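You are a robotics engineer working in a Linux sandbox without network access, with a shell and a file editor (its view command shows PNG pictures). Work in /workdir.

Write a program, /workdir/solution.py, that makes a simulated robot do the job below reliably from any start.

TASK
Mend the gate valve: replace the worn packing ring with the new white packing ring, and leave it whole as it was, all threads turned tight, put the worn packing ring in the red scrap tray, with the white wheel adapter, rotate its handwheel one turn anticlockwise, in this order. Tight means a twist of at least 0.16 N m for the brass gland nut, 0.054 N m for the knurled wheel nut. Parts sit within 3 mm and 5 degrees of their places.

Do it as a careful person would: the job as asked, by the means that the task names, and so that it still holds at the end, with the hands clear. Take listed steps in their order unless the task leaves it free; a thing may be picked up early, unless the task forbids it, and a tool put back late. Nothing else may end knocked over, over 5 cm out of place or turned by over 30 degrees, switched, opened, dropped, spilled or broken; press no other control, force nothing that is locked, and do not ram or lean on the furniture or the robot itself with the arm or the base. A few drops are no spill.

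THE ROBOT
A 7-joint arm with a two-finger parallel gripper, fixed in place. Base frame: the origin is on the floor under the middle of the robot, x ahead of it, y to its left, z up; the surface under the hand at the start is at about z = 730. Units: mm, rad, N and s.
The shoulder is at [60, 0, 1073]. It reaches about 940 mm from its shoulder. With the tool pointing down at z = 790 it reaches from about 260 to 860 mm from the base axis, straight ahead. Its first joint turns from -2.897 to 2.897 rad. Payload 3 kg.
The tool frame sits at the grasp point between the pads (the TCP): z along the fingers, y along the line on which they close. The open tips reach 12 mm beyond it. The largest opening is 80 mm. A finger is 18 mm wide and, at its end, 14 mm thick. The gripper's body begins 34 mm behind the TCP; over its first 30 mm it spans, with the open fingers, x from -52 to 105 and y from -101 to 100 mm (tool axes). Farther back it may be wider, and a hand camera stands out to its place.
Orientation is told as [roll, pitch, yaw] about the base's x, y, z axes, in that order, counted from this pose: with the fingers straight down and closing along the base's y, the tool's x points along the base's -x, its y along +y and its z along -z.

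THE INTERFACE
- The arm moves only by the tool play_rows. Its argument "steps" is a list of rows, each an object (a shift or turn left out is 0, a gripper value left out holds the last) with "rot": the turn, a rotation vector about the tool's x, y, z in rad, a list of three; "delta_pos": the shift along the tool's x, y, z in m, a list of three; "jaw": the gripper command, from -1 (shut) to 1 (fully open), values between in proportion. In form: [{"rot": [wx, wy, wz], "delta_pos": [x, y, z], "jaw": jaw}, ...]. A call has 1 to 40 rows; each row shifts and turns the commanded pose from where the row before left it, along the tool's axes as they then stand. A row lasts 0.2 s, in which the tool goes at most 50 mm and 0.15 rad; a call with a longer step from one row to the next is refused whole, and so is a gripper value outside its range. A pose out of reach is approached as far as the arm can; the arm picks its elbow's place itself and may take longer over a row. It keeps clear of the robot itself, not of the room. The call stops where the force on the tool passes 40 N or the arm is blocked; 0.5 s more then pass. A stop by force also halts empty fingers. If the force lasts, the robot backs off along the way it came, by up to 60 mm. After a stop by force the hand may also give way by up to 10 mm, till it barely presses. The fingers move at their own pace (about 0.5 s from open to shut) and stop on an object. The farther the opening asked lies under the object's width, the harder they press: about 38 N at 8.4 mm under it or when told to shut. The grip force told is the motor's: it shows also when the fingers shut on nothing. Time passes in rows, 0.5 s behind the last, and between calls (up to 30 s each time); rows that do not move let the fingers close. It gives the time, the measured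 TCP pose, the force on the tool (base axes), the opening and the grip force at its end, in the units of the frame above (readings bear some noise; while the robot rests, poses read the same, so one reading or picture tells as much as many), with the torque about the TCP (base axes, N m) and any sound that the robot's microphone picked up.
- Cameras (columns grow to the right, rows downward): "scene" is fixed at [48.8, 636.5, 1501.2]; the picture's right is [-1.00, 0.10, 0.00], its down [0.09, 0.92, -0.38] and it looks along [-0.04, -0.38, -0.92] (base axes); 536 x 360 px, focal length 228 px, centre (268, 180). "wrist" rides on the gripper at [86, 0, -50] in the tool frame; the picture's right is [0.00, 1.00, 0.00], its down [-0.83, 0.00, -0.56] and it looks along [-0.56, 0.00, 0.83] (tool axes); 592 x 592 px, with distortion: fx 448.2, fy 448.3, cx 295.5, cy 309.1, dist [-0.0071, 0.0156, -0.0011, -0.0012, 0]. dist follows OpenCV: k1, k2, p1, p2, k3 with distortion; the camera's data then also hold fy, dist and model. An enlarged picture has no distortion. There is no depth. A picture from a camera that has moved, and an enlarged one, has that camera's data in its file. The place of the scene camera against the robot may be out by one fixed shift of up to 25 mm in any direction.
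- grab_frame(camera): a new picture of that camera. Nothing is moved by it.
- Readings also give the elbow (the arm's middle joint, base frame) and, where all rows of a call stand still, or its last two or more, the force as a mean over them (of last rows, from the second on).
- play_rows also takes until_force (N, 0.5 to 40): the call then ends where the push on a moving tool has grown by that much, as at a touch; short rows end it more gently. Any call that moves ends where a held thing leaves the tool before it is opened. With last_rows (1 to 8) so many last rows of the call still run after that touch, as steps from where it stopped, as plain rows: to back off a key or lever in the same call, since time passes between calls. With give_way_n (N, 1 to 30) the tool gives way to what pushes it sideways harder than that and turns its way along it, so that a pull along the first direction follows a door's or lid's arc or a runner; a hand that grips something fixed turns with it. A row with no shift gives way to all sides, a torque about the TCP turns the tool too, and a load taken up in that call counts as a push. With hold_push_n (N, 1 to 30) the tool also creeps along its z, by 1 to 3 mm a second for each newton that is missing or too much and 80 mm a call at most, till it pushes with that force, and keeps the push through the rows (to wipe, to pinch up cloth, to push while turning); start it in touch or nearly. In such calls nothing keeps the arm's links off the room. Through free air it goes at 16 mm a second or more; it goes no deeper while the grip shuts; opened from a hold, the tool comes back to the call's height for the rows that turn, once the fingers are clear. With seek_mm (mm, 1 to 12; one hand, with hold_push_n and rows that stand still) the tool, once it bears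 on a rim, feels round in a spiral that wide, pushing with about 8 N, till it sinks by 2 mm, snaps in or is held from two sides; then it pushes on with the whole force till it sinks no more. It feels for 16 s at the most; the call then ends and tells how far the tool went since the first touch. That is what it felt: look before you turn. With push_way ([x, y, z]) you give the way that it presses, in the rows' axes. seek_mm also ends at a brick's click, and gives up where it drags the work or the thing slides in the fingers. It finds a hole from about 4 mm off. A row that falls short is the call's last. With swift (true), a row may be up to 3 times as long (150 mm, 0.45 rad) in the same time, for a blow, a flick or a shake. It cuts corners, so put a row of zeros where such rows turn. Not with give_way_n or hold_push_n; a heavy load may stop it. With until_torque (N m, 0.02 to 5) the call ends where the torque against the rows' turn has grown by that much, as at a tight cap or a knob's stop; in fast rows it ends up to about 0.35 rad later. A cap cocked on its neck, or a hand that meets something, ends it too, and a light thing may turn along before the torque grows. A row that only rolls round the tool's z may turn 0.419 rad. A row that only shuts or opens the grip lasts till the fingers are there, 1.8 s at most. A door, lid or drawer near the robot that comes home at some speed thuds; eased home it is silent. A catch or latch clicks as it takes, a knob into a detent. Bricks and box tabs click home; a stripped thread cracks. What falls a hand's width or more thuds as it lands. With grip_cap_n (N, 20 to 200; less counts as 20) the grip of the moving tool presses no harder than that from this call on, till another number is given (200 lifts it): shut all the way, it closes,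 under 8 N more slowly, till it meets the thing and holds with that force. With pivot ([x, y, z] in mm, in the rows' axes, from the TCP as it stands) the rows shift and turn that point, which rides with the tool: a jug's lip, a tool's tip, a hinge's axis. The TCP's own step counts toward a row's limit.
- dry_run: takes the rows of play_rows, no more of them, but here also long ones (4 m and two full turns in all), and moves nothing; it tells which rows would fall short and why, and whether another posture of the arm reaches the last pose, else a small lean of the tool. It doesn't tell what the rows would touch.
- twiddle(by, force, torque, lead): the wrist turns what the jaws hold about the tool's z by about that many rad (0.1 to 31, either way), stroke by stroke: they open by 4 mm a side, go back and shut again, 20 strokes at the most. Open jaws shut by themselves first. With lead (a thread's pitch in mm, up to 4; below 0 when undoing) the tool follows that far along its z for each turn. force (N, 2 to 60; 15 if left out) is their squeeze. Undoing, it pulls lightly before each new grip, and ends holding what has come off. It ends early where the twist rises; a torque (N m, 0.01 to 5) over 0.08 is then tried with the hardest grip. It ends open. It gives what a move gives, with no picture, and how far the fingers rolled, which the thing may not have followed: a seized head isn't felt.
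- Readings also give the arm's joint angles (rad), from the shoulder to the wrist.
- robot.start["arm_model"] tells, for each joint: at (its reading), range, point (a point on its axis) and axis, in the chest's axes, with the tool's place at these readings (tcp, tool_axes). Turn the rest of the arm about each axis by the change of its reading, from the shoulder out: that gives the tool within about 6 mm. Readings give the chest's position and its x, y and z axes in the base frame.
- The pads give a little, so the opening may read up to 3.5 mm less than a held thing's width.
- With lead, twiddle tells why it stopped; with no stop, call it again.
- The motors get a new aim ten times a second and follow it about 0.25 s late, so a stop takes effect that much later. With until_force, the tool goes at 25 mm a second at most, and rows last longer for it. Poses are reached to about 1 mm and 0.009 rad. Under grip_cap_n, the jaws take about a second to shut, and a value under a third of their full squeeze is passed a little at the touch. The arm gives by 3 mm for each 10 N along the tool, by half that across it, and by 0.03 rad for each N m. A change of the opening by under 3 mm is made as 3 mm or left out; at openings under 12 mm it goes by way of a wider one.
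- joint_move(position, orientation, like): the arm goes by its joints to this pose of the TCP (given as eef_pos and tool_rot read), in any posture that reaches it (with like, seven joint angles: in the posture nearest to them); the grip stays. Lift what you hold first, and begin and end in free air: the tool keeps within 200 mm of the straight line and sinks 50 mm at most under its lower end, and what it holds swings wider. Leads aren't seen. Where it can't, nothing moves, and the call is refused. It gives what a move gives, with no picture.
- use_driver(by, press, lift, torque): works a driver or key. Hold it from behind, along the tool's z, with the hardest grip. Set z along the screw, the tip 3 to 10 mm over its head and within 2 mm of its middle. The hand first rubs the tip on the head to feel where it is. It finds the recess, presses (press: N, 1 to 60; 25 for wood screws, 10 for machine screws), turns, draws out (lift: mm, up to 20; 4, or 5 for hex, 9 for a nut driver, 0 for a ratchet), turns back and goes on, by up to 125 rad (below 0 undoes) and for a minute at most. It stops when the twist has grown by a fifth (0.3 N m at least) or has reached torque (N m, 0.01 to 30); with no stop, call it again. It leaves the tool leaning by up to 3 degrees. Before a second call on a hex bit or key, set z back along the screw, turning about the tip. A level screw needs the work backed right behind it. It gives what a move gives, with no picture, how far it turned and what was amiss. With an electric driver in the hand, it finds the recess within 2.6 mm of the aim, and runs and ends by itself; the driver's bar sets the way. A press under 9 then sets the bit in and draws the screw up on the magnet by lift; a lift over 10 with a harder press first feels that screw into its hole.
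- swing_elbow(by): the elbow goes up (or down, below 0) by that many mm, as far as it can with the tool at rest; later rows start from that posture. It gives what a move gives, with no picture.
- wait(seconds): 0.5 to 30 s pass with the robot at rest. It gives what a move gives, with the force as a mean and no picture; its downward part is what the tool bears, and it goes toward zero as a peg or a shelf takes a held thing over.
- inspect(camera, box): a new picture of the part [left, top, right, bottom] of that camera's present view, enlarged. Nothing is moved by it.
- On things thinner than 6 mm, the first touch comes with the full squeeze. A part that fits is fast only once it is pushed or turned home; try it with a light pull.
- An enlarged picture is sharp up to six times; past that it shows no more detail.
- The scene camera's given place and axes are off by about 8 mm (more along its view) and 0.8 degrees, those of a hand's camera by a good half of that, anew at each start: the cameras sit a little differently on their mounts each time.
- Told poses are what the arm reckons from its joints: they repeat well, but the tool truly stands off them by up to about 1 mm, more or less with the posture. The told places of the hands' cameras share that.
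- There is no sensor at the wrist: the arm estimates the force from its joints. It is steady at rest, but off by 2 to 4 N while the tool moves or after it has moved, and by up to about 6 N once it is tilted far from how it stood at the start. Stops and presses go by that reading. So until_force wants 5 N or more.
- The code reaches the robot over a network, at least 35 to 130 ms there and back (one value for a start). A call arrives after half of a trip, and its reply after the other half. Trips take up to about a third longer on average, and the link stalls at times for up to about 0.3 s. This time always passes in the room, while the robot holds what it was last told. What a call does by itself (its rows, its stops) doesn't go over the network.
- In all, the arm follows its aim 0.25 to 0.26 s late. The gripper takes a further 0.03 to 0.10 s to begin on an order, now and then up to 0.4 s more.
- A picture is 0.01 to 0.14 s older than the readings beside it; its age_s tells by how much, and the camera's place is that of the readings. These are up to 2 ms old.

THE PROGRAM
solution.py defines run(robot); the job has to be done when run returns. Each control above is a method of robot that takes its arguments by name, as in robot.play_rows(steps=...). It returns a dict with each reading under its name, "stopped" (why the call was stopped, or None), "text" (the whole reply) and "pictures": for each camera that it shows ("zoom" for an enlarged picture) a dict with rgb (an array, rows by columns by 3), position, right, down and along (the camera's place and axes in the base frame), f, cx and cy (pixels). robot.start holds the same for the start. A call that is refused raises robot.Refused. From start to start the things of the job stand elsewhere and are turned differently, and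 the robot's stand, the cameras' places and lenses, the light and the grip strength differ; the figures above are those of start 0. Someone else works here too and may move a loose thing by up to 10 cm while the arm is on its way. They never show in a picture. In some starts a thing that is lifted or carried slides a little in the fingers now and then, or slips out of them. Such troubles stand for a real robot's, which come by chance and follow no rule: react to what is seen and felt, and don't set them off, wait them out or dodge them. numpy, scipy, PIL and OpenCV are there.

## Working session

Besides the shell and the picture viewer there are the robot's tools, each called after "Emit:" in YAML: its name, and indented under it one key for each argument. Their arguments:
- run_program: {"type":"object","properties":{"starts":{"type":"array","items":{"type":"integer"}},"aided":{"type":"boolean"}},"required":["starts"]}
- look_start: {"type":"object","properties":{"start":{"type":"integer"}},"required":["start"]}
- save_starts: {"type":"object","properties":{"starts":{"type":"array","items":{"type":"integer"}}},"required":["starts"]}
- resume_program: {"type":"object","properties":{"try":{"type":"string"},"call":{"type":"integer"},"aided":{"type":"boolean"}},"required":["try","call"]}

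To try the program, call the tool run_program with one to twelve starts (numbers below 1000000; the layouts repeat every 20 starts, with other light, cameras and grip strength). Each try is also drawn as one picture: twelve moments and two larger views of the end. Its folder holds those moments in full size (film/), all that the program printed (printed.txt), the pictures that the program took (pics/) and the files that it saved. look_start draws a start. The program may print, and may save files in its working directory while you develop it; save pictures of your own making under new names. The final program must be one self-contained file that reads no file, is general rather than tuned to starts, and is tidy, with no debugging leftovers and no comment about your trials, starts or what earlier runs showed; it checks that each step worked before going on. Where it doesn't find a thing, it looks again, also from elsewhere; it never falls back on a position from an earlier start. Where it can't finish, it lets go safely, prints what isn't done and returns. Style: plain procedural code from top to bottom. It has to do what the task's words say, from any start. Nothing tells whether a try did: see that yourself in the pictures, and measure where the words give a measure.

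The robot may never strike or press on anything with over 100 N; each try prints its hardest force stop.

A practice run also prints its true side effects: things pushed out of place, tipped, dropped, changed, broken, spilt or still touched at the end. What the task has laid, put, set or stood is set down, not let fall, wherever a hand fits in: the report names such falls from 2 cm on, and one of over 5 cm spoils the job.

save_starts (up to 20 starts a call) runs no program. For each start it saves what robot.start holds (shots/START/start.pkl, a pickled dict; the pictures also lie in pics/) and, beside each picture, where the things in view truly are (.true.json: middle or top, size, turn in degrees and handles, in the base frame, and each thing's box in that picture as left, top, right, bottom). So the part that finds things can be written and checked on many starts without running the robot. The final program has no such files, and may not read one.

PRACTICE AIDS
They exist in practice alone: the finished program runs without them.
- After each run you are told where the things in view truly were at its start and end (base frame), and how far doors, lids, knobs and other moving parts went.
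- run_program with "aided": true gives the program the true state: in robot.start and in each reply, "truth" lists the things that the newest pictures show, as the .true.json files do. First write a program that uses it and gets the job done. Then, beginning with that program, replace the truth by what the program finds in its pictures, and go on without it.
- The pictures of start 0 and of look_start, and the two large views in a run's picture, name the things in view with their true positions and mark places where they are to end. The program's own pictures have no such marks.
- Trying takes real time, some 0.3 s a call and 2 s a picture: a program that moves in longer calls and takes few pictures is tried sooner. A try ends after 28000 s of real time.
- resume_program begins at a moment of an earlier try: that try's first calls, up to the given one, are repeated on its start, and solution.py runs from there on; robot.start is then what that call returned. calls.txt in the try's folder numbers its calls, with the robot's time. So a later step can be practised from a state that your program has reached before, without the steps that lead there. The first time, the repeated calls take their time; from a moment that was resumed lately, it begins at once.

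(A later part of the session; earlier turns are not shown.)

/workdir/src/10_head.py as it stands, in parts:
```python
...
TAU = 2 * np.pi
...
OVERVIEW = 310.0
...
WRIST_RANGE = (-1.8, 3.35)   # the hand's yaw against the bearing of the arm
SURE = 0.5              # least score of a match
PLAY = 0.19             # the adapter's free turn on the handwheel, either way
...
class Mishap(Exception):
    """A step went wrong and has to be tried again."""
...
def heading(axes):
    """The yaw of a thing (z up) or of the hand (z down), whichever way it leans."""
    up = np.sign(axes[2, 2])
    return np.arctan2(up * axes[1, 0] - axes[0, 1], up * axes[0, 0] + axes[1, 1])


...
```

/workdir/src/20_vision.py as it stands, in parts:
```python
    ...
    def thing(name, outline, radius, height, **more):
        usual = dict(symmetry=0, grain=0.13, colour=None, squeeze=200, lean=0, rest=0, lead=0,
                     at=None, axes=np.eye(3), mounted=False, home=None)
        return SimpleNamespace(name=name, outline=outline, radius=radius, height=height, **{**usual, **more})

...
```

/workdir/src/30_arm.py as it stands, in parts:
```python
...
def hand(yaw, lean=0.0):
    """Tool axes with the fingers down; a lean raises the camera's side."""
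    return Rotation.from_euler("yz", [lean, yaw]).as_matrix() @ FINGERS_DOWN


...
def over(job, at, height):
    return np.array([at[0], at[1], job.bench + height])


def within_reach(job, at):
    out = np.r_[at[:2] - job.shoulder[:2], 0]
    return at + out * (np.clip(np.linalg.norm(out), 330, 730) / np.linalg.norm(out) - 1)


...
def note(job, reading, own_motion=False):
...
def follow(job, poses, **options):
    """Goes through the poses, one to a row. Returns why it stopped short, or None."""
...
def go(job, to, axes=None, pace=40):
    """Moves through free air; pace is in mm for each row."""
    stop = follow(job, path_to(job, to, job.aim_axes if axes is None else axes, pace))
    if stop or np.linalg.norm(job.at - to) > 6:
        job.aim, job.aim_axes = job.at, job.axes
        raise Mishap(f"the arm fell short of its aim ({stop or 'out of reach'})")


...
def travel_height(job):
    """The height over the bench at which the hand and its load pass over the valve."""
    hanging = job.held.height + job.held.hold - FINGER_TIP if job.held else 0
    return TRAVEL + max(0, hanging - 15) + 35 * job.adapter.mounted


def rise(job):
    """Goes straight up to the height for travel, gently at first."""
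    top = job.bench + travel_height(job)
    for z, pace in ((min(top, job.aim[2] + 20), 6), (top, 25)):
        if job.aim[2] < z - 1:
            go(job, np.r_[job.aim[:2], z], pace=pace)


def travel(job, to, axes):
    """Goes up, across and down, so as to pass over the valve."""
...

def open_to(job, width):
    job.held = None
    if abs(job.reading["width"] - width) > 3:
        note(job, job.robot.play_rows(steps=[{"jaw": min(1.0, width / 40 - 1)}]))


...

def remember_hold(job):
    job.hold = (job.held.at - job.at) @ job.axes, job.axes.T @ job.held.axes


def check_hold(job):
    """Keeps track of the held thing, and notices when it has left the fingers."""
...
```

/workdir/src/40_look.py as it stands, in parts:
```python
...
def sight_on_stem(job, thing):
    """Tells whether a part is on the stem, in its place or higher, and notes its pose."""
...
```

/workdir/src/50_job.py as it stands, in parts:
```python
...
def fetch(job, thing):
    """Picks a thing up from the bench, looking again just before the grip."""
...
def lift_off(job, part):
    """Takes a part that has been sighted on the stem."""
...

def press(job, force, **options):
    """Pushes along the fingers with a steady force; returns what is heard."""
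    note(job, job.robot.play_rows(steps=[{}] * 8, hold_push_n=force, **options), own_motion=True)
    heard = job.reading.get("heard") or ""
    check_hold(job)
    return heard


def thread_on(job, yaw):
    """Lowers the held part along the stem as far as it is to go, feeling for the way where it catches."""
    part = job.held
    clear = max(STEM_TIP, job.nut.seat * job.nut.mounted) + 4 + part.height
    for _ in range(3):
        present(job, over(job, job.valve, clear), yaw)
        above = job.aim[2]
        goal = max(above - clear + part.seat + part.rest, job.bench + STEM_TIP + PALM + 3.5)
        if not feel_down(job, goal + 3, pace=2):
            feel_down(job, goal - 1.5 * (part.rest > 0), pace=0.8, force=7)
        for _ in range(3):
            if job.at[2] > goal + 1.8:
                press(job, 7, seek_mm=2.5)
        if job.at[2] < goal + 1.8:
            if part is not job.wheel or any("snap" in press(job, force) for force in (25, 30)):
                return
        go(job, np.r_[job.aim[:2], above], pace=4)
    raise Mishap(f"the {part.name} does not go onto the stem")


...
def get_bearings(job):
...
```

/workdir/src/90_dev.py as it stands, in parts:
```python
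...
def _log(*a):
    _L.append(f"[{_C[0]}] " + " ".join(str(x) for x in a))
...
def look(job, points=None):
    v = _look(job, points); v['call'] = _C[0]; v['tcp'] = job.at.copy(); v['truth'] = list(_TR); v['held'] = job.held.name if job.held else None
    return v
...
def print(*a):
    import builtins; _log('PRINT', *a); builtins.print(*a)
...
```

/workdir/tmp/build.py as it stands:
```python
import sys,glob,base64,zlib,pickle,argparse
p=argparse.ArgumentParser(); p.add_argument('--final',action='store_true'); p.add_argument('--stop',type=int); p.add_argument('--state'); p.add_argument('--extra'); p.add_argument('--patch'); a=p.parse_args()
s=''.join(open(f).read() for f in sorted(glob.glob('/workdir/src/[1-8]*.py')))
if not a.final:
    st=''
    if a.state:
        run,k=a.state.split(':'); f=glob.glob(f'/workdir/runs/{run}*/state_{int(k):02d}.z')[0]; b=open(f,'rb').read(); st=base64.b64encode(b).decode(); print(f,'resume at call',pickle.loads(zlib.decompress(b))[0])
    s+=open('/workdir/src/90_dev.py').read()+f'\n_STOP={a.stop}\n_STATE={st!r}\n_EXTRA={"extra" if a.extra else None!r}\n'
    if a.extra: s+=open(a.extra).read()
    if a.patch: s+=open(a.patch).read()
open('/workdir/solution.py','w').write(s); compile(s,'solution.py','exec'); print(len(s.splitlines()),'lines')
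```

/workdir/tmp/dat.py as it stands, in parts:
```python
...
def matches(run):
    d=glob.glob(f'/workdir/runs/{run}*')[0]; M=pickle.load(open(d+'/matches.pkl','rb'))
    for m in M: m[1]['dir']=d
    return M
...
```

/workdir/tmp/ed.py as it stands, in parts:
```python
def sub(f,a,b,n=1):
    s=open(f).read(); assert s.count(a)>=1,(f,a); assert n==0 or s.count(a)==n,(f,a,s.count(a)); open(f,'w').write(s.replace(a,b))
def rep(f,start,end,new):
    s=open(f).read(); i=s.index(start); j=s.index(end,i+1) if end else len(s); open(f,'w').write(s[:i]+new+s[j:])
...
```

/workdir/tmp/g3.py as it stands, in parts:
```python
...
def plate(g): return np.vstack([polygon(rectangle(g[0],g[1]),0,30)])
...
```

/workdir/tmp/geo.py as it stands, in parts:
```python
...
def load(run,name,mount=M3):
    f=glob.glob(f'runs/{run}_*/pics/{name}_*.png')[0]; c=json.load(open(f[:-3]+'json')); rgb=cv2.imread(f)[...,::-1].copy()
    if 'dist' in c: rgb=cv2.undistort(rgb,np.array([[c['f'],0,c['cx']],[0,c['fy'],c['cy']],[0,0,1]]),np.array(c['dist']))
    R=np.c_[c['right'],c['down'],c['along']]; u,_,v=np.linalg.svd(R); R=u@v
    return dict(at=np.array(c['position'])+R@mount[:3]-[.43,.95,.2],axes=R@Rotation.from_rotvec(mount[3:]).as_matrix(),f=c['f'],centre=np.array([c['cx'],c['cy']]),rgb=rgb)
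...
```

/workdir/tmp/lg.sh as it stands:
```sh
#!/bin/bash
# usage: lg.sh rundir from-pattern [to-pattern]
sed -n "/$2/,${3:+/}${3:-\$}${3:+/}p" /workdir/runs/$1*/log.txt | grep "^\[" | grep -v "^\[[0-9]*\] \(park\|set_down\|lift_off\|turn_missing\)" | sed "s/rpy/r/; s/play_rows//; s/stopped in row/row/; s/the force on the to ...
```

```bash
cd /workdir && W=230 tmp/lg.sh 029_start29 "STEP put the handwheel on" "STEP put the worn"; sed -n '640,678p' runs/029_start29/calls.txt | tr '\n' ';'; ls runs/029_start29 runs/029_start29/film
```

```text
[457] STEP put the handwheel on t 630.1 [0.7 0. 0.1 2.6 0. 0.6 0. ]
[457] fetch handwheel
[460] match wheel score 0.90 [519.87 402.01 733.35] d [ 0.83 1.56 -5.8 ] r [ 0. 0. -78.9] (TRUE, [519.0, 400.0], [730.0, 740.0], -78.0, 0)
[462] match wheel score 0.86 [519.15 400.76 737.91] d [ 1.06 0.29 -1.24] r [ 0. 0. -78.8] (TRUE, [519.0, 400.0], [730.0, 740.0], -78.0, 0)
[473] {grip_cap_n: 200} t 647.3 [517.6, 400.4, 742.7] [0.0, 0.0, 0.716] F [1.5, 1.1, -1.9] Tz -0.06 w 48.8 stop: 
[475] thread_on -0.7930973349672239
[482] match wheel HELD score 0.82 [362.68 336.56 882.1 ] d [-0.67 0.2 -0.64] r [ -0.3 -0.1 -46. ] (TRUE, [363.0, 336.0], [873.0, 884.0], -46.0, 0) 
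[488] match wheel HELD score 0.83 [364.78 335.23 883.77] d [ 0. 0.06 -0.03] r [ -0.3 0. -45.4] (TRUE, [365.0, 335.0], [875.0, 886.0], -45.0, 0) 
[496] {hold_push_n: 25} t 672.8 [363.7, 335.9, 862.8] [0.0, -0.009, 1.305] F [-4.2, -4.0, 25.8] Tz 0.14 w 48.8 snap stop: 
[498] PRINT Trouble with put the handwheel on: the arm fell short of its aim (out of reach).
[498] recover
[503] match wheel score 0.78 [364.39 337.11 857.63] d [ 0.53 1. -2.02] r [ 0. 0. -45.4] (TRUE, [364.0, 336.0], [850.0, 861.0], -45.0, 0) 
[503] STEP put the wheel nut on t 680.9 [ 0.7 0. 0.2 2.6 -0. 0.6 0. ]
[503] fetch wheel nut
[506] match nut score 0.91 [447.87 466.49 741.62] d [-1.15 0.55 -2.53] r [ 0. 0. -160.6] (TRUE, [448.0, 466.0], [730.0, 744.0], 162.0, 0)
[508] match nut score 0.85 [448.9 466.45 742.59] d [ 1.7 0.76 -1.56] r [ 0. 0. -160.6] (TRUE, [448.0, 466.0], [730.0, 744.0], 162.0, 0)
[517] {grip_cap_n: 200} t 695.5 [448.0, 465.1, 746.6] [0.002, 0.002, 0.872] F [-0.3, -0.6, -2.4] Tz 0.0 w 16.5 stop: 
[519] thread_on -2.842097856390434
[526] match nut HELD score 0.82 [365.04 336.63 887.58] d [ 1.02 0.81 -0.97] r [ -0.3 0.3 -162.4] (TRUE, [365.0, 336.0], [875.0, 889.0], 159.0, 0)
[533] {until_force: 7} t 713.0 [363.5, 335.8, 878.5] [0.0, -0.003, 0.841] F [-1.2, -0.3, -1.0] Tz 0.1 w 16.5 stop: row 6: F
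[539] match nut score 0.83 [364.64 337.14 874.48] d [ 0.78 1.03 -0.17] r [ 0. 0. -162.4] (TRUE, [364.0, 336.0], [862.0, 876.0], 158.0, 0)
[539] tighten wheel nut
[552] twiddle {by: 21.0, force: 20, lead: 1.0, torque: 0.09} t 789.1 [363.6, 336.3, 876.3] [-0.005, -0.007, -0.93] F [0.2, -0.2, -0.9] Tz -0.08 w 27.8 17.453 7 [ 0.6 0.1 0.3 2.6 -0.1 0.5 1.8] stop: 
[557] match nut score 0.78 [364.45 337.02 872.23] d [ 0.58 0.91 -2.42] r [ 0. 0. -162.4] (TRUE, [364.0, 336.0], [859.0, 873.0], -125.0, 0)
[569] twiddle {by: 21.0, force: 20, lead: 1.0, torque: 0.09} t 819.2 [363.7, 335.9, 876.0] [0.004, 0.001, -0.3] F [-0.8, 0.6, -3.5] Tz -0.06 w 27.8 1.117 3 [ 0.6 0.1 0.2 2.6 -0. 0.5 1.2] stop: the twist at the wrist rose to the to
[574] match nut score 0.75 [364.48 336.97 871.86] d [ 0.61 0.86 -2.79] r [ 0. 0. -162.4] (TRUE, [364.0, 336.0], [859.0, 873.0], 163.0, 0)
[574] STEP put the worn packing ring in the scrap tray t 824.9 [ 0.6 0. 0.3 2.6 -0. 0.6 0. ]
640 911.9 s play_rows;641 912.8 s play_rows;642 913.6 s play_rows;643 917.0 s play_rows;644 918.4 s play_rows;645 919.4 s play_rows;646 925.5 s play_rows;647 926.9 s play_rows;648 928.4 s play_rows;649 929.2 s play_rows;650 935.2 s play_rows;651 936.1 s play_rows;652 936.9 s play_rows;653 939.7 s play_rows;654 940.5 s play_rows;655 941.4 s play_rows;656 942.2 s play_rows;657 943.0 s play_rows;658 944.1 s play_rows;659 950.1 s play_rows;660 951.1 s play_rows;661 952.5 s play_rows;662 953.4 s play_rows;663 959.4 s play_rows;664 960.3 s play_rows;665 961.1 s play_rows;666 961.9 s play_rows;667 962.8 s play_rows;668 965.6 s play_rows;669 966.4 s play_rows;670 967.2 s play_rows;671 968.1 s play_rows;672 968.9 s play_rows;673 969.9 s play_rows;674 970.7 s play_rows;675 971.8 s play_rows;676 974.2 s play_rows;677 977.0 s play_rows;678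 978.7 s play_rows;runs/029_start29:
calls.txt
film
film.png
log.txt
map.pkl
matches.pkl
pics
printed.txt
solution.py
state_00.z
state_01.z
state_02.z
state_03.z
state_04.z
state_05.z
state_06.z
state_07.z
state_08.z
state_09.z
state_10.z
state_11.z
state_12.z

runs/029_start29/film:
00_0s.png
01_35s.png
02_67s.png
03_103s.png
04_144s.png
05_203s.png
06_318s.png
07_443s.png
08_628s.png
09_789s.png
10_925s.png
11_1041s.png
```

View /workdir/runs/029_start29/film.png

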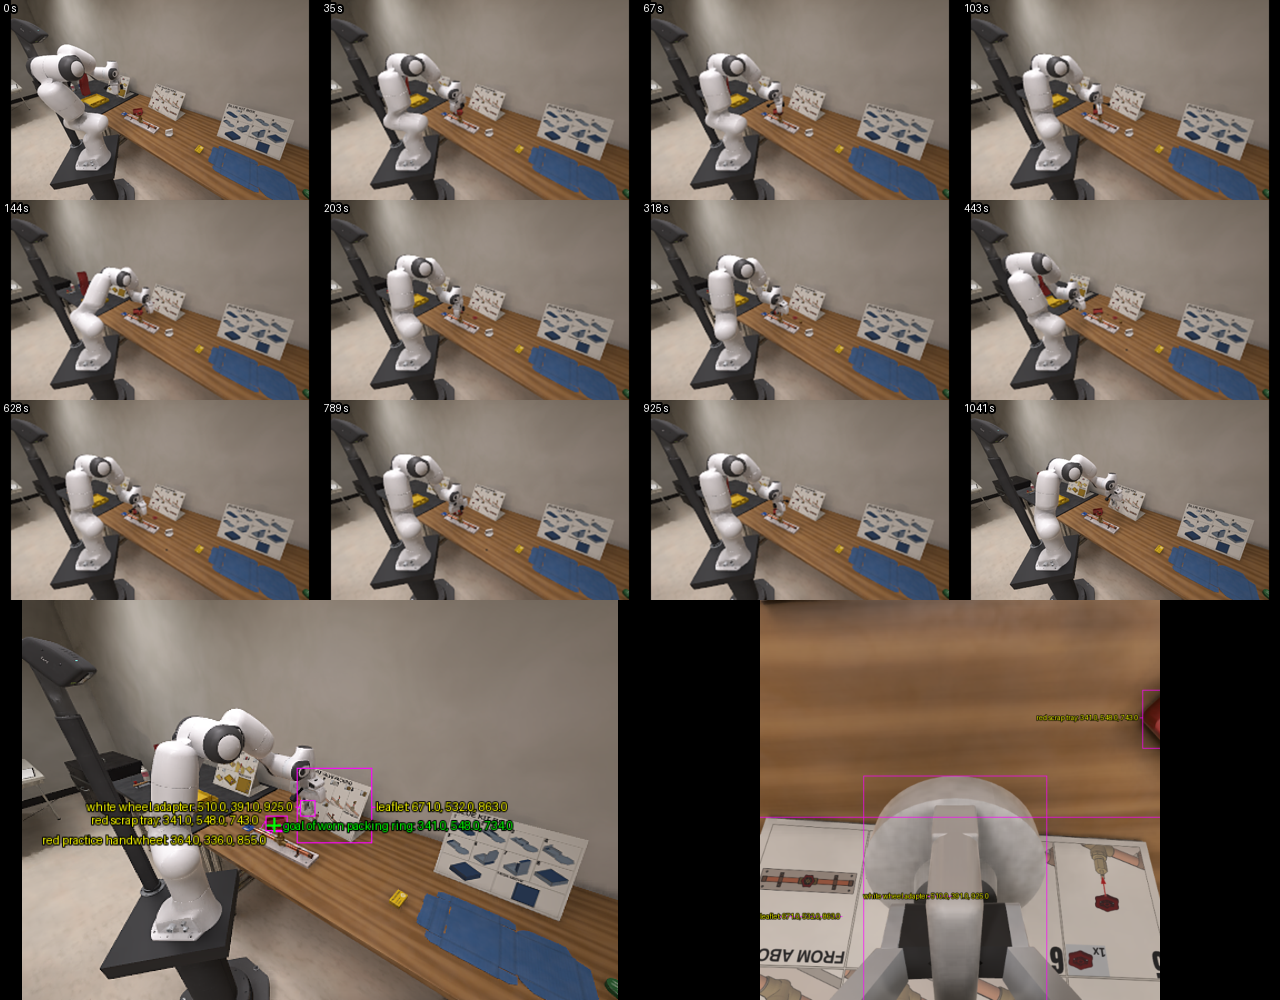

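```bash
cd /workdir && for s in 20 22 26 27 30 36; do echo == $s; W=200 tmp/lg.sh 029_start$s "STEP turn" | grep -E "grip_cap|HELD|stop|missing" | head -8; done
```

```text
== 20
[589] missing deg 360.0674070182764
[605] {grip_cap_n: 200} t 826.6 [590.6, 420.0, 778.5] [0.003, -0.004, -0.993] F [2.3, -1.5, -0.7] Tz -0.1 w 13.8 stop: 
[613] match adapter HELD score 0.79 [364.54 406.42 938.41] d [-0.63 -0.28 1.08] r [ 0.1 0. -165.3] (TRUE, [364.0, 406.0], [877.0, 938.0], -165.0, 0)
[636] {grip_cap_n: 200} t 870.5 [382.9, 416.0, 895.8] [0.003, 0.0, 0.445] F [2.7, -0.1, -0.8] Tz -0.06 w 13.8 stop: 
[651] {grip_cap_n: 200} t 895.7 [383.6, 416.6, 895.7] [0.002, 0.0, 0.45] F [1.8, -0.2, -1.9] Tz -0.12 w 13.8 stop: 
[661] match adapter HELD score 0.80 [579.91 437.34 822.7 ] d [ 0.5 -0. 0.14] r [ 0.4 -0.1 124. ] (TRUE, [579.0, 437.0], [761.0, 822.0], 124.0, 1)
[668] {until_force: 6} t 915.3 [591.3, 420.0, 778.1] [-0.002, 0.002, -0.993] F [1.5, -0.7, 1.3] Tz 0.03 w 13.8 stop: row 10: F
[675] missing deg -1.90364845528216
== 22
[636] missing deg 359.0139883400576
[651] {grip_cap_n: 200} t 875.9 [578.5, 507.2, 778.3] [0.003, -0.002, -2.674] F [-1.7, 0.1, 0.9] Tz 0.12 w 13.8 stop: 
[657] match adapter HELD score 0.69 [364.08 548.52 938.31] d [-0.18 -0.13 0.6 ] r [ 0.2 -0.1 -164.8] (TRUE, [364.0, 548.0], [877.0, 937.0], -164.0, 0)
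[680] {grip_cap_n: 200} t 921.4 [381.8, 557.1, 896.2] [-0.002, 0.0, 0.477] F [-0.6, -0.1, -0.9] Tz 0.01 w 13.8 stop: 
[695] {grip_cap_n: 200} t 946.0 [382.6, 557.2, 895.9] [-0.002, -0.003, 0.455] F [-0.8, 0.3, -0.6] Tz 0.0 w 13.8 stop: 
[703] match adapter HELD score 0.71 [595.85 515.51 822.57] d [-0.03 -0.43 -0.26] r [-0.1 -0.5 26.8] (TRUE, [597.0, 516.0], [761.0, 822.0], 27.0, 1)
[710] {until_force: 6} t 967.1 [578.6, 506.9, 778.2] [0.0, 0.0, -2.667] F [-2.0, -1.1, 0.5] Tz 0.17 w 13.8 stop: row 10: F
[717] missing deg -0.22036687560289572
== 26
[615] missing deg 361.7684263391212
[631] {grip_cap_n: 200} t 864.1 [456.2, 586.7, 777.6] [-0.002, 0.002, 2.121] F [-0.8, 2.0, 0.9] Tz -0.05 w 13.6 stop: 
[639] match adapter HELD score 0.59 [292.17 547.68 937.9 ] d [-1.11 0.15 0.74] r [-0.2 0.3 13.4] (TRUE, [292.0, 548.0], [877.0, 938.0], 14.0, 0)
[645] match adapter HELD score 0.59 [292.92 547.67 937.17] d [-0.1 -0.15 0.07] r [ 0.5 -0.3 14.4] (TRUE, [293.0, 549.0], [876.0, 937.0], 14.0, 1)
[668] {grip_cap_n: 200} t 913.3 [293.8, 548.0, 894.8] [-0.004, 0.005, 0.424] F [0.9, 1.2, 2.5] Tz 0.13 w 13.6 stop: 
[680] {grip_cap_n: 200} t 936.0 [293.7, 547.6, 894.6] [-0.004, 0.004, 0.426] F [0.2, 0.0, -1.2] Tz -0.03 w 13.6 stop: 
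[690] match adapter HELD score 0.65 [456.17 587.85 821.97] d [ 0.28 -0.54 0.11] r [ -0. -0.1 120.7] (TRUE, [456.0, 589.0], [761.0, 821.0], 121.0, 0)
[693] {until_force: 6} t 953.3 [456.0, 588.2, 777.0] [0.0, 0.004, 2.122] F [1.1, -0.3, 2.2] Tz 0.12 w 13.6 stop: row 8: F
== 27
[635] missing deg 359.6740771091776
[640] swing_elbow {by: 300} t 878.0 [578.3, 355.1, 811.8] [-0.004, 0.003, -0.874] F [-1.4, 0.4, 0.6] Tz -0.05 w 33.2 [ 0.9 0.7 -0.3 1.9 0.3 0.7 1.3] stop: 
[652] {grip_cap_n: 200} t 888.9 [578.5, 355.8, 778.4] [-0.004, 0.004, -0.874] F [-1.1, -0.3, 1.8] Tz 0.05 w 13.6 stop: 
[660] match adapter HELD score 0.68 [364.34 477.63 936.86] d [-0.54 -0.04 0.11] r [ -0.2 -0.3 -164.9] (TRUE, [364.0, 478.0], [876.0, 937.0], -165.0, 0)
[683] {grip_cap_n: 200} t 932.8 [364.4, 477.1, 895.7] [0.002, 0.0, 0.45] F [-1.0, -0.5, 0.7] Tz -0.12 w 13.6 stop: 
[698] {grip_cap_n: 200} t 958.1 [365.0, 477.4, 896.9] [0.002, -0.002, 0.44] F [-0.6, 0.3, 1.8] Tz 0.06 w 13.6 stop: 
[707] match adapter HELD score 0.67 [578.47 356.04 822.52] d [-0.34 0.12 0.26] r [ -0.1 -0.2 129.3] (TRUE, [578.0, 356.0], [761.0, 822.0], 129.0, 0)
[714] {until_force: 6} t 977.4 [579.0, 355.3, 779.7] [0.004, 0.002, -0.874] F [-0.3, 0.9, 2.2] Tz -0.06 w 13.6 stop: row 10: F
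== 30
[655] missing deg 359.7202622706485
[671] {grip_cap_n: 200} t 925.2 [376.0, 505.4, 777.1] [0.002, 0.003, 1.749] F [-0.6, 2.6, 1.1] Tz 0.0 w 13.6 stop: 
[677] match adapter HELD score 0.61 [327.15 369.75 937.88] d [-1.56 -0.79 1.03] r [-0.3 -0.3 16. ] (TRUE, [328.0, 370.0], [877.0, 937.0], 16.0, 0)
[680] match adapter HELD score 0.63 [329.36 370.54 935.74] d [ 0.72 0.07 -0.84] r [-0.2 0.2 14.6] (TRUE, [329.0, 371.0], [875.0, 936.0], 15.0, 0)
[703] {grip_cap_n: 200} t 970.6 [329.7, 371.0, 893.8] [-0.003, 0.002, 0.463] F [-1.7, -1.4, 0.8] Tz -0.02 w 13.6 stop: 
[713] {grip_cap_n: 200} t 992.0 [329.1, 370.9, 895.0] [-0.002, -0.003, 0.454] F [-0.6, 0.3, 2.0] Tz -0.23 w 13.6 stop: 
[719] swing_elbow {by: 300} t 1001.8 [376.2, 506.1, 809.9] [-0.002, 0.0, 1.754] F [-0.7, -0.8, 1.5] Tz -0.24 w 13.6 [ 0.6 0.6 0.4 2. -0.4 0.6 -0.5] stop: 
[724] match adapter HELD score 0.66 [375.41 504.36 823.04] d [ 0.19 -0.97 0.7 ] r [ 0.1 -0.1 100. ] (TRUE, [375.0, 505.0], [761.0, 822.0], 100.0, 0)
== 36
[616] missing deg 358.9984352275487
[632] {grip_cap_n: 200} t 860.5 [323.5, 606.9, 779.1] [0.002, 0.005, 1.821] F [2.3, 0.3, -0.2] Tz -0.07 w 13.7 stop: 
[637] match adapter HELD score 0.80 [257.03 512.4 938.52] d [-1.2 -0.05 0.8 ] r [-0.4 -0.3 16.4] (TRUE, [257.0, 512.0], [877.0, 938.0], -163.0, 0)
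[643] match adapter HELD score 0.80 [257.36 513.54 937.32] d [-0.03 -0.02 -0. ] r [-0.4 -0.3 15.9] (TRUE, [258.0, 513.0], [876.0, 937.0], -164.0, 0)
[649] {until_force: 8} t 878.5 [279.1, 517.8, 909.5] [0.0, 0.002, 0.29] F [2.7, -0.7, -1.0] Tz -0.08 w 13.7 stop: row 12: F
[651] {hold_push_n: 7, seek_mm: 2.5} t 886.9 [277.6, 517.8, 896.7] [-0.002, 0.002, 0.262] F [2.1, -0.4, -0.1] Tz -0.05 w 13.6 stop: row 8: it sank and bears again, 
[668] {grip_cap_n: 200} t 914.8 [276.6, 521.1, 897.3] [0.0, 0.002, 0.452] F [1.5, 0.8, 0.0] Tz -0.16 w 13.6 stop: 
[683] {grip_cap_n: 200} t 940.3 [275.6, 521.1, 896.6] [-0.005, 0.002, 0.428] F [3.2, -0.7, -1.5] Tz -0.21 w 13.6 stop: 
```

View /workdir/runs/029_start29/film/10_925s.png

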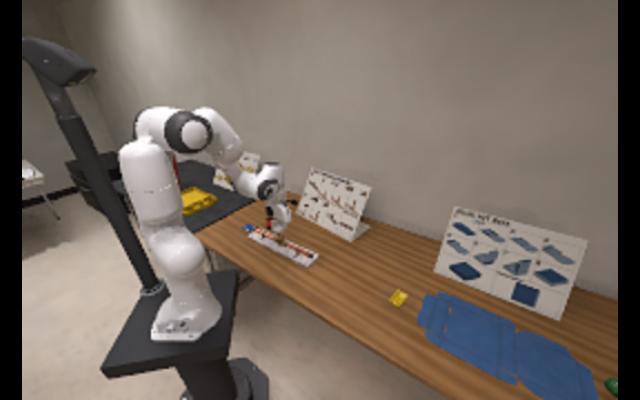

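```bash
cd /workdir && python3 - <<'E'
import pickle
M=pickle.load(open('runs/029_start29/matches.pkl','rb'))
for n,v,o,s,a,r in M[-9:]:
    print(v['call'],n,[(x['name'][:14],x.get('centre'),x.get('yaw'),x.get('now')) for x in v['truth'] if 'kit' not in x['name']])
E
grep -n "passed its limit" runs/029_start{23,25,29,30,31}/log.txt | cut -c1-220; ls runs/029_start29/pics | tail -5; ls runs/029_start29/pics | wc -l; cat runs/029_start29/printed.txt
```

```text
612 worn [('red practice h', [364.0, 336.0, 855.0], -45.0, None), ('worn packing r', [340.0, 548.0, 738.0], 78.0, None), ('red scrap tray', None, 3.0, None), ('white wheel ad', [607.0, 140.0, 760.0], 6.0, None), ('red scrap tray', [341.0, 548.0, 743.0], 3.0, None), ('leaflet', [671.0, 532.0, 863.0], -53.0, None)]
614 tray [('red practice h', [364.0, 336.0, 855.0], -45.0, None), ('worn packing r', [340.0, 548.0, 738.0], 78.0, None), ('red scrap tray', None, 3.0, None), ('white wheel ad', [607.0, 140.0, 760.0], 6.0, None), ('red scrap tray', [341.0, 548.0, 743.0], 3.0, None), ('leaflet', [671.0, 532.0, 863.0], -53.0, None)]
616 crown [('brass gland nu', [364.0, 336.0, 824.0], 0.0, None), ('red practice h', [364.0, 336.0, 855.0], -45.0, None), ('knurled wheel ', [364.0, 336.0, 866.0], 163.0, None), ('worn packing r', [340.0, 548.0, 738.0], 78.0, None), ('red scrap tray', None, 3.0, None), ('white wheel ad', [607.0, 140.0, 760.0], 6.0, None), ('brass valve st', [364.0, 336.0, 839.0], None, 0.0), ('red scrap tray', [341.0, 548.0, 743.0], 3.0, None), ('leaflet', [671.0, 532.0, 863.0], -53.0, None)]
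619 adapter [('red practice h', [364.0, 336.0, 855.0], -45.0, None), ('worn packing r', [340.0, 548.0, 738.0], 78.0, None), ('red scrap tray', None, 3.0, None), ('white wheel ad', [607.0, 140.0, 760.0], 6.0, None), ('yellow ring ca', [796.0, -67.0, 739.0], 35.0, None), ('leaflet', [671.0, 532.0, 863.0], -53.0, None)]
621 adapter [('red practice h', [364.0, 336.0, 855.0], -45.0, None), ('worn packing r', [340.0, 548.0, 738.0], 78.0, None), ('red scrap tray', None, 3.0, None), ('white wheel ad', [607.0, 140.0, 760.0], 6.0, None), ('yellow ring ca', [796.0, -67.0, 739.0], 35.0, None), ('leaflet', [671.0, 532.0, 863.0], -53.0, None)]
637 adapter [('brass gland nu', [364.0, 336.0, 824.0], 0.0, None), ('red practice h', [364.0, 336.0, 855.0], -45.0, None), ('worn packing r', [340.0, 548.0, 738.0], 78.0, None), ('red scrap tray', None, 3.0, None), ('white wheel ad', [363.0, 337.0, 907.0], 14.0, None), ('red scrap tray', [341.0, 548.0, 743.0], 3.0, None), ('leaflet', [671.0, 532.0, 863.0], -53.0, None)]
683 adapter [('red practice h', [364.0, 336.0, 855.0], -44.0, None), ('worn packing r', [340.0, 548.0, 738.0], 78.0, None), ('red scrap tray', None, 3.0, None), ('white wheel ad', [607.0, 138.0, 793.0], 7.0, None), ('yellow ring ca', [796.0, -67.0, 739.0], 35.0, None), ('leaflet', [671.0, 532.0, 863.0], -53.0, None)]
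689 adapter [('red practice h', [364.0, 336.0, 855.0], -44.0, None), ('worn packing r', [340.0, 548.0, 738.0], 78.0, None), ('red scrap tray', None, 3.0, None), ('white wheel ad', [606.0, 140.0, 793.0], 7.0, None), ('yellow ring ca', [796.0, -67.0, 739.0], 35.0, None), ('leaflet', [671.0, 532.0, 863.0], -53.0, None)]
695 adapter [('red practice h', [364.0, 336.0, 855.0], -44.0, None), ('worn packing r', [340.0, 548.0, 738.0], 78.0, None), ('red scrap tray', None, 3.0, None), ('white wheel ad', [607.0, 140.0, 793.0], 6.0, None), ('yellow ring ca', [796.0, -67.0, 739.0], 35.0, None), ('leaflet', [671.0, 532.0, 863.0], -53.0, None)]
runs/029_start23/log.txt:121:[444]     twiddle {'by': 21.0, 'force': 30, 'lead': 1.5, 'torque': 0.25} t 565.5 [446.0, -19.8, 840.0] [0.007, 0.007, -1.644] F [-0.2, -0.4, -1.5] Tz 0.01 w 30.6  17.279 7 [ 0.   0.  -0.1  2.
runs/029_start25/log.txt:65:[206]     play_rows {} t 228.7 [328.4, 442.3, 841.1] [0.002, 0.003, 2.868] F [-1.3, -0.3, -0.6] Tz 0.13 w 36.4     stop: stopped in row 1: the force on the tool passed its limit at 40 N (the r
runs/029_start29/log.txt:73:[224]     play_rows {} t 271.4 [363.9, 336.1, 843.4] [-0.002, 0.0, 2.857] F [1.0, 2.0, -0.9] Tz 0.02 w 36.5     stop: stopped in row 1: the force on the tool passed its limit at 40 N (the read
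runs/029_start30/log.txt:67:[212]     play_rows {'grip_cap_n': 200} t 254.8 [328.7, 370.6, 841.6] [0.003, 0.005, -0.265] F [0.3, -1.0, 0.6] Tz -0.07 w 33.6     stop: stopped in row 1: the force on the tool passed its lim
runs/029_start30/log.txt:109:[374]     play_rows {'hold_push_n': 7, 'seek_mm': 2.5} t 449.5 [328.3, 370.0, 835.5] [0.003, 0.0, 0.941] F [-0.3, -0.9, 1.5] Tz -0.02 w 14.3     stop: stopped in row 8: the force on the tool 
runs/029_start31/log.txt:129:[484]     twiddle {'by': 21.0, 'force': 30, 'lead': 1.5, 'torque': 0.25} t 621.8 [258.0, 442.5, 839.0] [0.002, 0.0, -0.176] F [-3.3, -1.4, -1.0] Tz -0.06 w 36.0  1.536 2 [ 1.1  0.3  0.   2.5 
runs/029_start31/log.txt:184:[646]     play_rows {} t 817.9 [257.8, 442.5, 861.1] [-0.003, -0.035, 0.276] F [-4.1, -2.9, 0.3] Tz 0.12 w 49.0     stop: stopped in row 2: the force on the tool passed its limit at 40 N (the
runs/029_start31/log.txt:185:[647] PRINT Trouble with 'put the handwheel on': the arm fell short of its aim (stopped in row 2: the force on the tool passed its limit at 40 N (the readings are from after the stop); the co
793_wrist.png
795_wrist.json
795_wrist.png
797_wrist.json
797_wrist.png
218
Trouble with 'put the handwheel on': the arm fell short of its aim (out of reach).
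Trouble with 'turn the handwheel': the wheel adapter does not keep still in the fingers.
While recovering: there is no room to set the wheel adapter down.
While recovering: there is no room to set the wheel adapter down.
While recovering: there is no room to set the wheel adapter down.
NOT DONE turn the handwheel sim 1040.4 calls 740 real 1350
```

```bash
cd /workdir && W=250 tmp/lg.sh 029_start30 "STEP take the gland nut" "STEP take the gland ring" | head -14; echo; W=250 tmp/lg.sh 029_start30 "STEP put the gland ring" "STEP put the gland nut"; echo;  W=250 tmp/lg.sh 029_start29 "STEP take the gland nut" "STEP take the gland ring" | head -12; grep -h "grip_cap" runs/029_start29/log.txt | head -1
```

```text
[167] STEP take the gland nut off t 203.3 [ 0.6 0.4 -0. 2. 0. 0.8 -0. ]
[169] match gland score 0.87 [328.4 370.12 837.5 ] d [-0.24 -0.45 -1.35] r [ 0. 0. -15.6] (TRUE, [329.0, 371.0], [811.0, 837.0], -45.0, 0)
[169] unscrew gland nut
[182] {grip_cap_n: 200} t 220.0 [328.4, 370.8, 839.8] [0.004, 0.0, -0.272] F [-0.9, 2.5, 0.2] Tz -0.03 w 23.4 stop: 
[192] {grip_cap_n: 200} t 231.0 [329.1, 370.5, 840.3] [0.002, 0.002, -0.27] F [1.1, 2.5, 0.5] Tz -0.17 w 23.4 stop: 
[202] {grip_cap_n: 200} t 242.2 [328.5, 370.7, 840.7] [-0.004, 0.004, -0.269] F [0.3, 0.1, 0.3] Tz -0.04 w 23.4 stop: 
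[212] {grip_cap_n: 200} t 254.8 [328.7, 370.6, 841.6] [0.003, 0.005, -0.265] F [0.3, -1.0, 0.6] Tz -0.07 w 33.6 stop: row 1: the force on the tool passed its limit at 40 N (the readings are from after the stop); the commanded pose is now the measured
[213] PRINT Trouble with take the gland nut off: the grip on the gland nut missed.
[213] recover
[218] match gland score 0.86 [328.19 369.95 840.13] d [-0.45 -0.62 1.27] r [ 0. 0. 164.8] (TRUE, [329.0, 371.0], [813.0, 839.0], 136.0, 0)
[218] unscrew gland nut
[228] {grip_cap_n: 200} t 273.1 [328.8, 370.6, 841.7] [-0.002, -0.002, -0.267] F [-1.6, -1.1, 0.8] Tz 0.04 w 23.4 stop: 
[238] {grip_cap_n: 200} t 284.3 [328.9, 370.4, 842.4] [0.004, -0.002, -0.269] F [-1.3, -2.4, 2.0] Tz -0.16 w 23.4 stop: 
[248] {grip_cap_n: 200} t 295.4 [328.8, 370.6, 843.8] [-0.004, 0.003, -0.267] F [0.6, 0.6, 1.7] Tz 0.03 w 23.4 stop: 

[380] STEP put the gland ring on t 455.0 [ 0.7 0. 0.2 2.5 -0. 0.6 0. ]
[380] fetch gland ring
[383] match collar score 0.79 [439.98 135.88 737.32] d [0.64 0.4 0.46] r [ 0. 0. -5.6] (TRUE, [440.0, 136.0], [730.0, 737.0], -51.0, 0)
[385] match collar score 0.04 [441.62 134.09 739.06] d [ 1.53 -1.93 2.21] r [ 0. 0. -5.6] (TRUE, [380.0, 133.0], [730.0, 737.0], -47.0, 0)
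[385] search gland ring
[391] match collar score 0.89 [342.38 130.41 736.75] d [ 0.48 0.89 -6.11] r [0. 0. 0.] (TRUE, [342.0, 131.0], [730.0, 737.0], -57.0, 0)
[394] match collar score 0.90 [342.05 130.54 737.3 ] d [-0.33 0.15 0.44] r [0. 0. 0.] (TRUE, [342.0, 131.0], [730.0, 737.0], -57.0, 0)
[396] match collar score 0.90 [341.44 130.48 737.66] d [-0.76 -0.13 0.81] r [0. 0. 0.] (TRUE, [342.0, 131.0], [730.0, 737.0], -57.0, 0)
[407] {grip_cap_n: 20} t 486.5 [342.1, 130.6, 743.4] [-0.004, 0.002, 0.431] F [-0.7, -0.7, 0.6] Tz -0.21 w 14.3 stop: 
[409] thread_on 0.5105613301550482
[416] match collar HELD score 0.75 [327.79 369.5 881.25] d [-0.47 -0.83 0.5 ] r [-0.1 -0. 29.5] (TRUE, [328.0, 371.0], [874.0, 881.0], -28.0, 0)
[428] match collar score 0.87 [328.59 370.42 832.83] d [-0.05 -0.16 -0.03] r [ 0. 0. 29.5] (TRUE, [329.0, 371.0], [826.0, 833.0], -28.0, 0)
[428] STEP put the gland nut on t 511.4 [ 0.7 0. 0.3 2.5 -0. 0.6 0. ]

[161] STEP take the gland nut off t 196.1 [ 0.6 0.4 0.1 2. -0.1 0.8 0. ]
[163] match gland score 0.85 [362.92 335.31 837.64] d [-0.95 -0.8 -1.51] r [ 0. 0. -16.3] (TRUE, [364.0, 336.0], [811.0, 837.0], -45.0, 0)
[163] unscrew gland nut
[174] {grip_cap_n: 200} t 210.8 [364.8, 335.8, 838.9] [0.002, 0.002, -0.283] F [0.3, 0.7, -0.9] Tz 0.14 w 23.5 stop: 
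[184] {grip_cap_n: 200} t 222.9 [363.7, 336.0, 839.1] [0.003, -0.005, -0.286] F [2.0, 2.6, -1.9] Tz -0.14 w 23.7 stop: 
[192] {grip_cap_n: 200} t 232.9 [363.8, 336.0, 840.0] [0.002, -0.003, -0.284] F [-0.7, 0.0, -2.1] Tz -0.04 w 23.4 stop: 
[200] {grip_cap_n: 200} t 243.0 [363.5, 335.9, 840.6] [0.002, 0.0, -0.283] F [0.3, 0.5, -1.0] Tz -0.04 w 23.5 stop: 
[210] {grip_cap_n: 200} t 254.7 [363.8, 336.0, 841.8] [0.002, 0.005, -0.286] F [-1.9, 3.5, -1.3] Tz -0.16 w 23.4 stop: 
[220] {grip_cap_n: 200} t 266.5 [363.7, 336.0, 842.3] [-0.003, 0.003, -0.283] F [1.4, 0.3, -1.5] Tz -0.16 w 23.4 stop: 
[224] {} t 271.4 [363.9, 336.1, 843.4] [-0.002, 0.0, 2.857] F [1.0, 2.0, -0.9] Tz 0.02 w 36.5 stop: row 1: the force on the tool passed its limit at 40 N (the readings are from after the stop); the commanded pose is now the measured one
[230] {grip_cap_n: 200} t 278.1 [364.1, 336.5, 843.5] [-0.002, -0.002, -0.283] F [-0.5, -1.2, -2.8] Tz -0.03 w 23.4 stop: 
[234] match gland HELD score 0.85 [363.47 335.62 902.16] d [-0.66 -0.37 -0.8 ] r [ -0.8 0.7 163.6] (TRUE, [364.0, 336.0], [876.0, 903.0], 134.0, 1)
[66]     play_rows {'grip_cap_n': 200} t 77.3 [364.0, 335.9, 876.7] [-0.005, 0.004, 0.049] F [1.2, -3.1, -2.6] Tz -0.1 w 17.0     stop: 
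```

```bash
cd /workdir && for s in 21 23 24 25; do echo == $s; grep -B3 -A9 "left the tool" runs/029_start$s/log.txt | sed "s/rpy/r/; s/play_rows//; s/stopped in row/row/; s/span \[[^]]*\] [0-9.]*s//; s/('STEM', -\?0.[0-9])//g; s/  */ /g; s/'//g; s/; the commanded pose.*//" | grep -E "left the tool|match|search" | cut -c1-190; done
```

```text
== 21
[113] match nut HELD score 0.95 [444.76 80.26 899.71] d [-0.95 -0.02 -0.57] r [ 0.1 0.5 -179.8] (TRUE, [445.0, 80.0], [885.0, 900.0], 86.0, 1)
[114] {} t 143.0 [579.8, -144.8, 943.8] [0.0, -0.002, -0.766] F [-1.9, -1.2, -1.2] Tz -0.14 w 0.0 thud stop: row 24: the held thing left the tool
[116] search wheel nut
[120] match nut score 0.87 [ 582.89 -147.01 742.31] d [ 3.18 -0.66 -8.33] r [0. 0. 0.] (TRUE, [581.0, -146.0], [730.0, 744.0], -151.0, 0)
[122] match wheel score 0.73 [445.37 79.52 860.01] d [ 0.08 -0.32 -0.12] r [ 0. 0. 29.7] (TRUE, [445.0, 80.0], [850.0, 861.0], -90.0, 0) 
[457] match wheel score 0.86 [ 491.12 -219.84 739.27] d [-0.24 0.11 -0.36] r [ 0. 0. 32.7] (TRUE, [491.0, -220.0], [730.0, 740.0], -147.0, 0)
[470] {} t 641.1 [490.5, -219.1, 893.3] [0.0, -0.003, -0.472] F [-0.4, -0.4, -1.1] Tz -0.02 w 0.0 thud stop: row 6: the held thing left the tool
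[476] match wheel score 0.90 [ 491.49 -220.87 735.09] d [ 1.38 -1.69 -4.54] r [ 0. 0. 32.6] (TRUE, [490.0, -220.0], [730.0, 740.0], -147.0, 0)
[478] match wheel score 0.85 [ 489.8 -219.6 739.39] d [-0.16 0.43 -0.25] r [ 0. 0. 33.1] (TRUE, [490.0, -220.0], [730.0, 740.0], -147.0, 0)
[498] match wheel HELD score 0.79 [445.77 78.19 883.24] d [ 0.85 -1. -0.09] r [-0.3 0.4 89.4] (TRUE, [446.0, 79.0], [874.0, 885.0], -90.0, 0) 
[500] match wheel HELD score 0.78 [445.68 79.83 883.57] d [ 0.11 0.04 -0.08] r [-0.4 0.3 89.5] (TRUE, [446.0, 80.0], [874.0, 885.0], -90.0, 0) 
== 23
[512] match nut score 0.79 [585.22 180.32 743.1 ] d [ 1.09 0.49 -1.18] r [ 0. 0. -84.2] (TRUE, [584.0, 180.0], [730.0, 744.0], -169.0, 0)
[526] {} t 668.3 [532.5, 105.3, 901.6] [0.009, 0.002, 0.351] F [1.3, -0.3, -1.3] Tz 0.05 w 0.0 thud stop: row 4: the held thing left the tool
[531] match nut score 0.02 [528.11 112.42 747.86] d [-4.19 7.07 3.57] r [ 0. 0. -97.7] (TRUE, [556.0, 141.0], [730.0, 744.0], 144.0, 0)
[531] search wheel nut
[535] match nut score 0.83 [557.75 141.37 740.43] d [ 4.95 2.22 -9.86] r [0. 0. 0.] (TRUE, [556.0, 141.0], [730.0, 744.0], 144.0, 0)
[538] match nut score 0.95 [555.56 141.12 743.05] d [-0.39 0.48 -1.24] r [0. 0. 0.] (TRUE, [556.0, 141.0], [730.0, 744.0], 144.0, 0)
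[540] match nut score 0.89 [555.37 141.05 743.45] d [-0.7 0.07 -0.83] r [0. 0. 0.] (TRUE, [556.0, 141.0], [730.0, 744.0], 144.0, 0)
[637] match adapter score 0.91 [ 582.76 -196.55 790.97] d [2.58 0.4 0.69] r [ 0. 0. 82.9] (TRUE, [583.0, -197.0], [730.0, 790.0], -97.0, 0)
[639] match adapter score 0.87 [ 582.83 -196.82 791.09] d [0.11 0.1 0.81] r [ 0. 0. 82.9] (TRUE, [583.0, -197.0], [730.0, 790.0], -97.0, 0)
[652] {} t 883.3 [582.1, -197.0, 903.9] [0.002, 0.0, -1.698] F [1.0, 0.4, -2.3] Tz -0.06 w 0.0 stop: row 6: the held thing left the tool
[656] match crown score 0.77 [445.62 -20.15 858.54] d [ 0.53 0.11 -0.74] r [ 0. 0. 28.9] (TRUE, [445.0, -20.0], [850.0, 861.0], -90.0, 0) 
[659] match adapter score 0.14 [ 590.74 -192.9 788.03] d [ 8.64 4.5 -2.25] r [ 0. 0. 99.2] (TRUE, [612.0, -196.0], [730.0, 790.0], -89.0, 0)
[659] search wheel adapter
[663] match adapter score 0.70 [ 611.14 -196.18 791.44] d [ 3.47 0.86 -4.84] r [ 0. 0. 94.1] (TRUE, [612.0, -196.0], [730.0, 790.0], -89.0, 0)
== 24
[637] match adapter score 0.92 [598.89 522.61 791.21] d [0.52 0.33 0.86] r [ 0. 0. 27.1] (TRUE, [599.0, 523.0], [730.0, 790.0], 27.0, 0)
[639] match adapter score 0.90 [598.96 522.72 791.14] d [-0.33 -0.13 0.8 ] r [ 0. 0. 27.] (TRUE, [599.0, 523.0], [730.0, 790.0], 27.0, 0)
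[652] {} t 930.0 [599.8, 523.4, 873.2] [0.002, 0.002, 0.473] F [0.9, 0.9, -0.9] Tz -0.02 w 0.0 stop: row 4: the held thing left the tool
[658] match crown score 0.82 [399.83 512.93 859.1 ] d [ 0.26 0.25 -0.24] r [ 0. 0. 13.9] (TRUE, [400.0, 513.0], [850.0, 861.0], -45.0, 0) 
[661] match adapter score 0.14 [594.09 524.24 785.96] d [-5.88 0.45 -4.39] r [ 0. 0. 35.3] (TRUE, [588.0, 551.0], [730.0, 790.0], 21.0, 0)
[661] search wheel adapter
[665] match adapter score 0.81 [587.79 550.99 791.47] d [ 2.57 4.17 -4.87] r [ 0. 0. 19.5] (TRUE, [588.0, 551.0], [730.0, 790.0], 21.0, 0)
== 25
[641] match adapter score 0.89 [583.7 387.01 791.24] d [1.58 0.19 0.74] r [ 0. 0. 81.7] (TRUE, [584.0, 386.0], [730.0, 790.0], -98.0, 0)
[643] match adapter score 0.86 [583.87 387.1 791.12] d [ 0.09 -0.34 0.62] r [ 0. 0. 81.6] (TRUE, [584.0, 386.0], [730.0, 790.0], -98.0, 0)
[654] {} t 875.2 [583.8, 387.4, 874.1] [0.001, -0.004, 1.428] F [-0.2, -1.2, -1.0] Tz -0.1 w 0.0 stop: row 4: the held thing left the tool
[660] match crown score 0.71 [328.27 442.27 859.41] d [ 0.04 -0.11 -0.09] r [ 0. 0. 14.6] (TRUE, [329.0, 442.0], [850.0, 861.0], -45.0, 0) 
[663] match adapter score 0.89 [578.92 395.07 791.36] d [-4.84 7.34 0.86] r [ 0. 0. 91.1] (TRUE, [580.0, 394.0], [730.0, 790.0], -89.0, 0)
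[665] match adapter score 0.85 [579.34 394.85 791.19] d [ 0.36 -0.75 0.69] r [ 0. 0. 90.9] (TRUE, [580.0, 394.0], [730.0, 790.0], -89.0, 0)
[726] {} t 970.6 [549.9, 395.7, 926.1] [-0.004, 0.002, 1.29] F [0.0, 1.1, -3.2] Tz -0.1 w 0.0 thud stop: row 8: the held thing left the tool
[731] match adapter score 0.24 [548.04 388.31 786.71] d [-2.15 -6.85 -3.79] r [ 0. 0. 58.7] (TRUE, [559.0, 379.0], [730.0, 790.0], -121.0, 0)
[731] search wheel adapter
[735] match adapter score 0.77 [558.82 379.43 790.85] d [ 3.23 1.55 -5.65] r [ 0. 0. 59.2] (TRUE, [559.0, 379.0], [730.0, 790.0], -121.0, 0)
[738] match adapter score 0.89 [558.83 379.76 791.29] d [-0.13 0.24 0.79] r [ 0. 0. 58.6] (TRUE, [559.0, 379.0], [730.0, 790.0], -121.0, 0)
[740] match adapter score 0.85 [558.83 379.37 791.24] d [-0.24 -0.78 0.74] r [ 0. 0. 58.7] (TRUE, [559.0, 379.0], [730.0, 790.0], -121.0, 0)
```

```bash
cd /workdir && cat tmp/ed.py; cat > tmp/x.py <<'E'
exec(open('tmp/ed.py').read())
sub(H,"SURE = 0.5 ","GIVE = 0.3              # the arm yields by so many mm for each N along the tool\nSURE = 0.5 ")
rep(J,"def press(","def thread_on(",'''def press(job, force, **options):
    """Pushes along the fingers with a steady force and eases off again; returns what is heard."""
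    note(job, job.robot.play_rows(steps=[{}] * 8, hold_push_n=force, **options), own_motion=True)
    heard = job.reading.get("heard") or ""
    check_hold(job)
    if "passed its limit" not in (job.reading["stopped"] or ""):
        job.aim = job.at + job.axes[:, 2] * GIVE * force
        follow(job, [(job.at, job.aim_axes)])
    return heard


''')
rep(A,"def open_to(","def remember_hold(",'''def work_jaws(job, jaw, **options):
    """A stop by force halts the fingers; they are then told again."""
    for _ in range(3):
        if not note(job, job.robot.play_rows(steps=[{"jaw": jaw}], **options)):
            return


def open_to(job, width):
    job.held = None
    if abs(job.reading["width"] - width) > 3:
        work_jaws(job, min(1.0, width / 40 - 1))


def grip(job, thing):
    work_jaws(job, -1.0, grip_cap_n=thing.squeeze)
    if not -3.5 < job.reading["width"] - thing.width < 4.5:
        open_to(job, thing.width + 20)
        raise Mishap(f"the grip on the {thing.name} missed")
    job.held = thing
    remember_hold(job)


''')
E
python3 tmp/x.py
cat > tmp/e3.py <<'E'

def tru(job, tag):
    _log(tag, [(x['name'][:16], x.get('centre'), x.get('foot_top_z'), x.get('yaw'), x.get('tilt')) for x in _TR if any(k in x['name'] for k in ('knurled','handwheel','gland','worn','adapter'))])
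def shots(job, tag):
    for along, across, turn in [(0, -70, 0), (260, -70, 0), (-260, -70, 0), (0, 90, 2.9)]:
        at = within_reach(job, over(job, job.valve + job.plate.axes @ [along, across, 0], OVERVIEW))
        travel(job, at, hand(heading(job.plate.axes) + TAU / 4 + turn))
        v = look(job); tru(job, tag); _V.append((tag, v))
_V = []
def let_fall(job, part, rng):
    side = rng.choice([-1, 1]); u = job.plate.axes[:, 1] * side
    d = rng.uniform(-1, 1) * (part.radius + 24)
    h = travel_height(job)
    axes = job.aim_axes
    travel(job, over(job, job.valve + u * (d - 75) + job.at - part.at, h), axes)
    step = ((u * 30) @ axes / 1000).tolist()
    job.held = None
    note(job, job.robot.play_rows(steps=[{'delta_pos': step}] * 2 + [{'delta_pos': step, 'jaw': 1.0}] * 3), True)
    note(job, job.robot.wait(seconds=2))
    part.mounted = False; part.at = None
    _log('FALL', part.name, 'd %.0f' % d, 'side', side)
def extra(job):
    rng = np.random.default_rng(int(job.robot.start['pictures']['wrist']['rgb'].sum()))
    get_bearings(job)
    shots(job, 'REF')
    for part in (job.nut, job.wheel, job.gland, job.collar, job.worn):
        try:
            assert sight_on_stem(job, part); lift_off(job, part); let_fall(job, part, rng)
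        except (Mishap, AssertionError) as e:
            _log('ERR', part.name, e); open_to(job, 80); rise(job); part.at = None; part.mounted = False; break
    shots(job, 'SMALL')
    try:
        fetch(job, job.adapter); let_fall(job, job.adapter, rng)
    except Mishap as e: _log('ERR', e)
    go(job, over(job, job.aim, 300))
    shots(job, 'ALL')
    _pk.dump((_V, job.valve, job.plate.axes, job.bench), open('views.pkl', 'wb'))
E
python3 tmp/build.py --extra tmp/e3.py
```

```text
def sub(f,a,b,n=1):
    s=open(f).read(); assert s.count(a)>=1,(f,a); assert n==0 or s.count(a)==n,(f,a,s.count(a)); open(f,'w').write(s.replace(a,b))
def rep(f,start,end,new):
    s=open(f).read(); i=s.index(start); j=s.index(end,i+1) if end else len(s); open(f,'w').write(s[:i]+new+s[j:])
H,V,A,K,J,D=['/workdir/src/'+n for n in('10_head.py','20_vision.py','30_arm.py','40_look.py','50_job.py','90_dev.py')]
1384 lines
```

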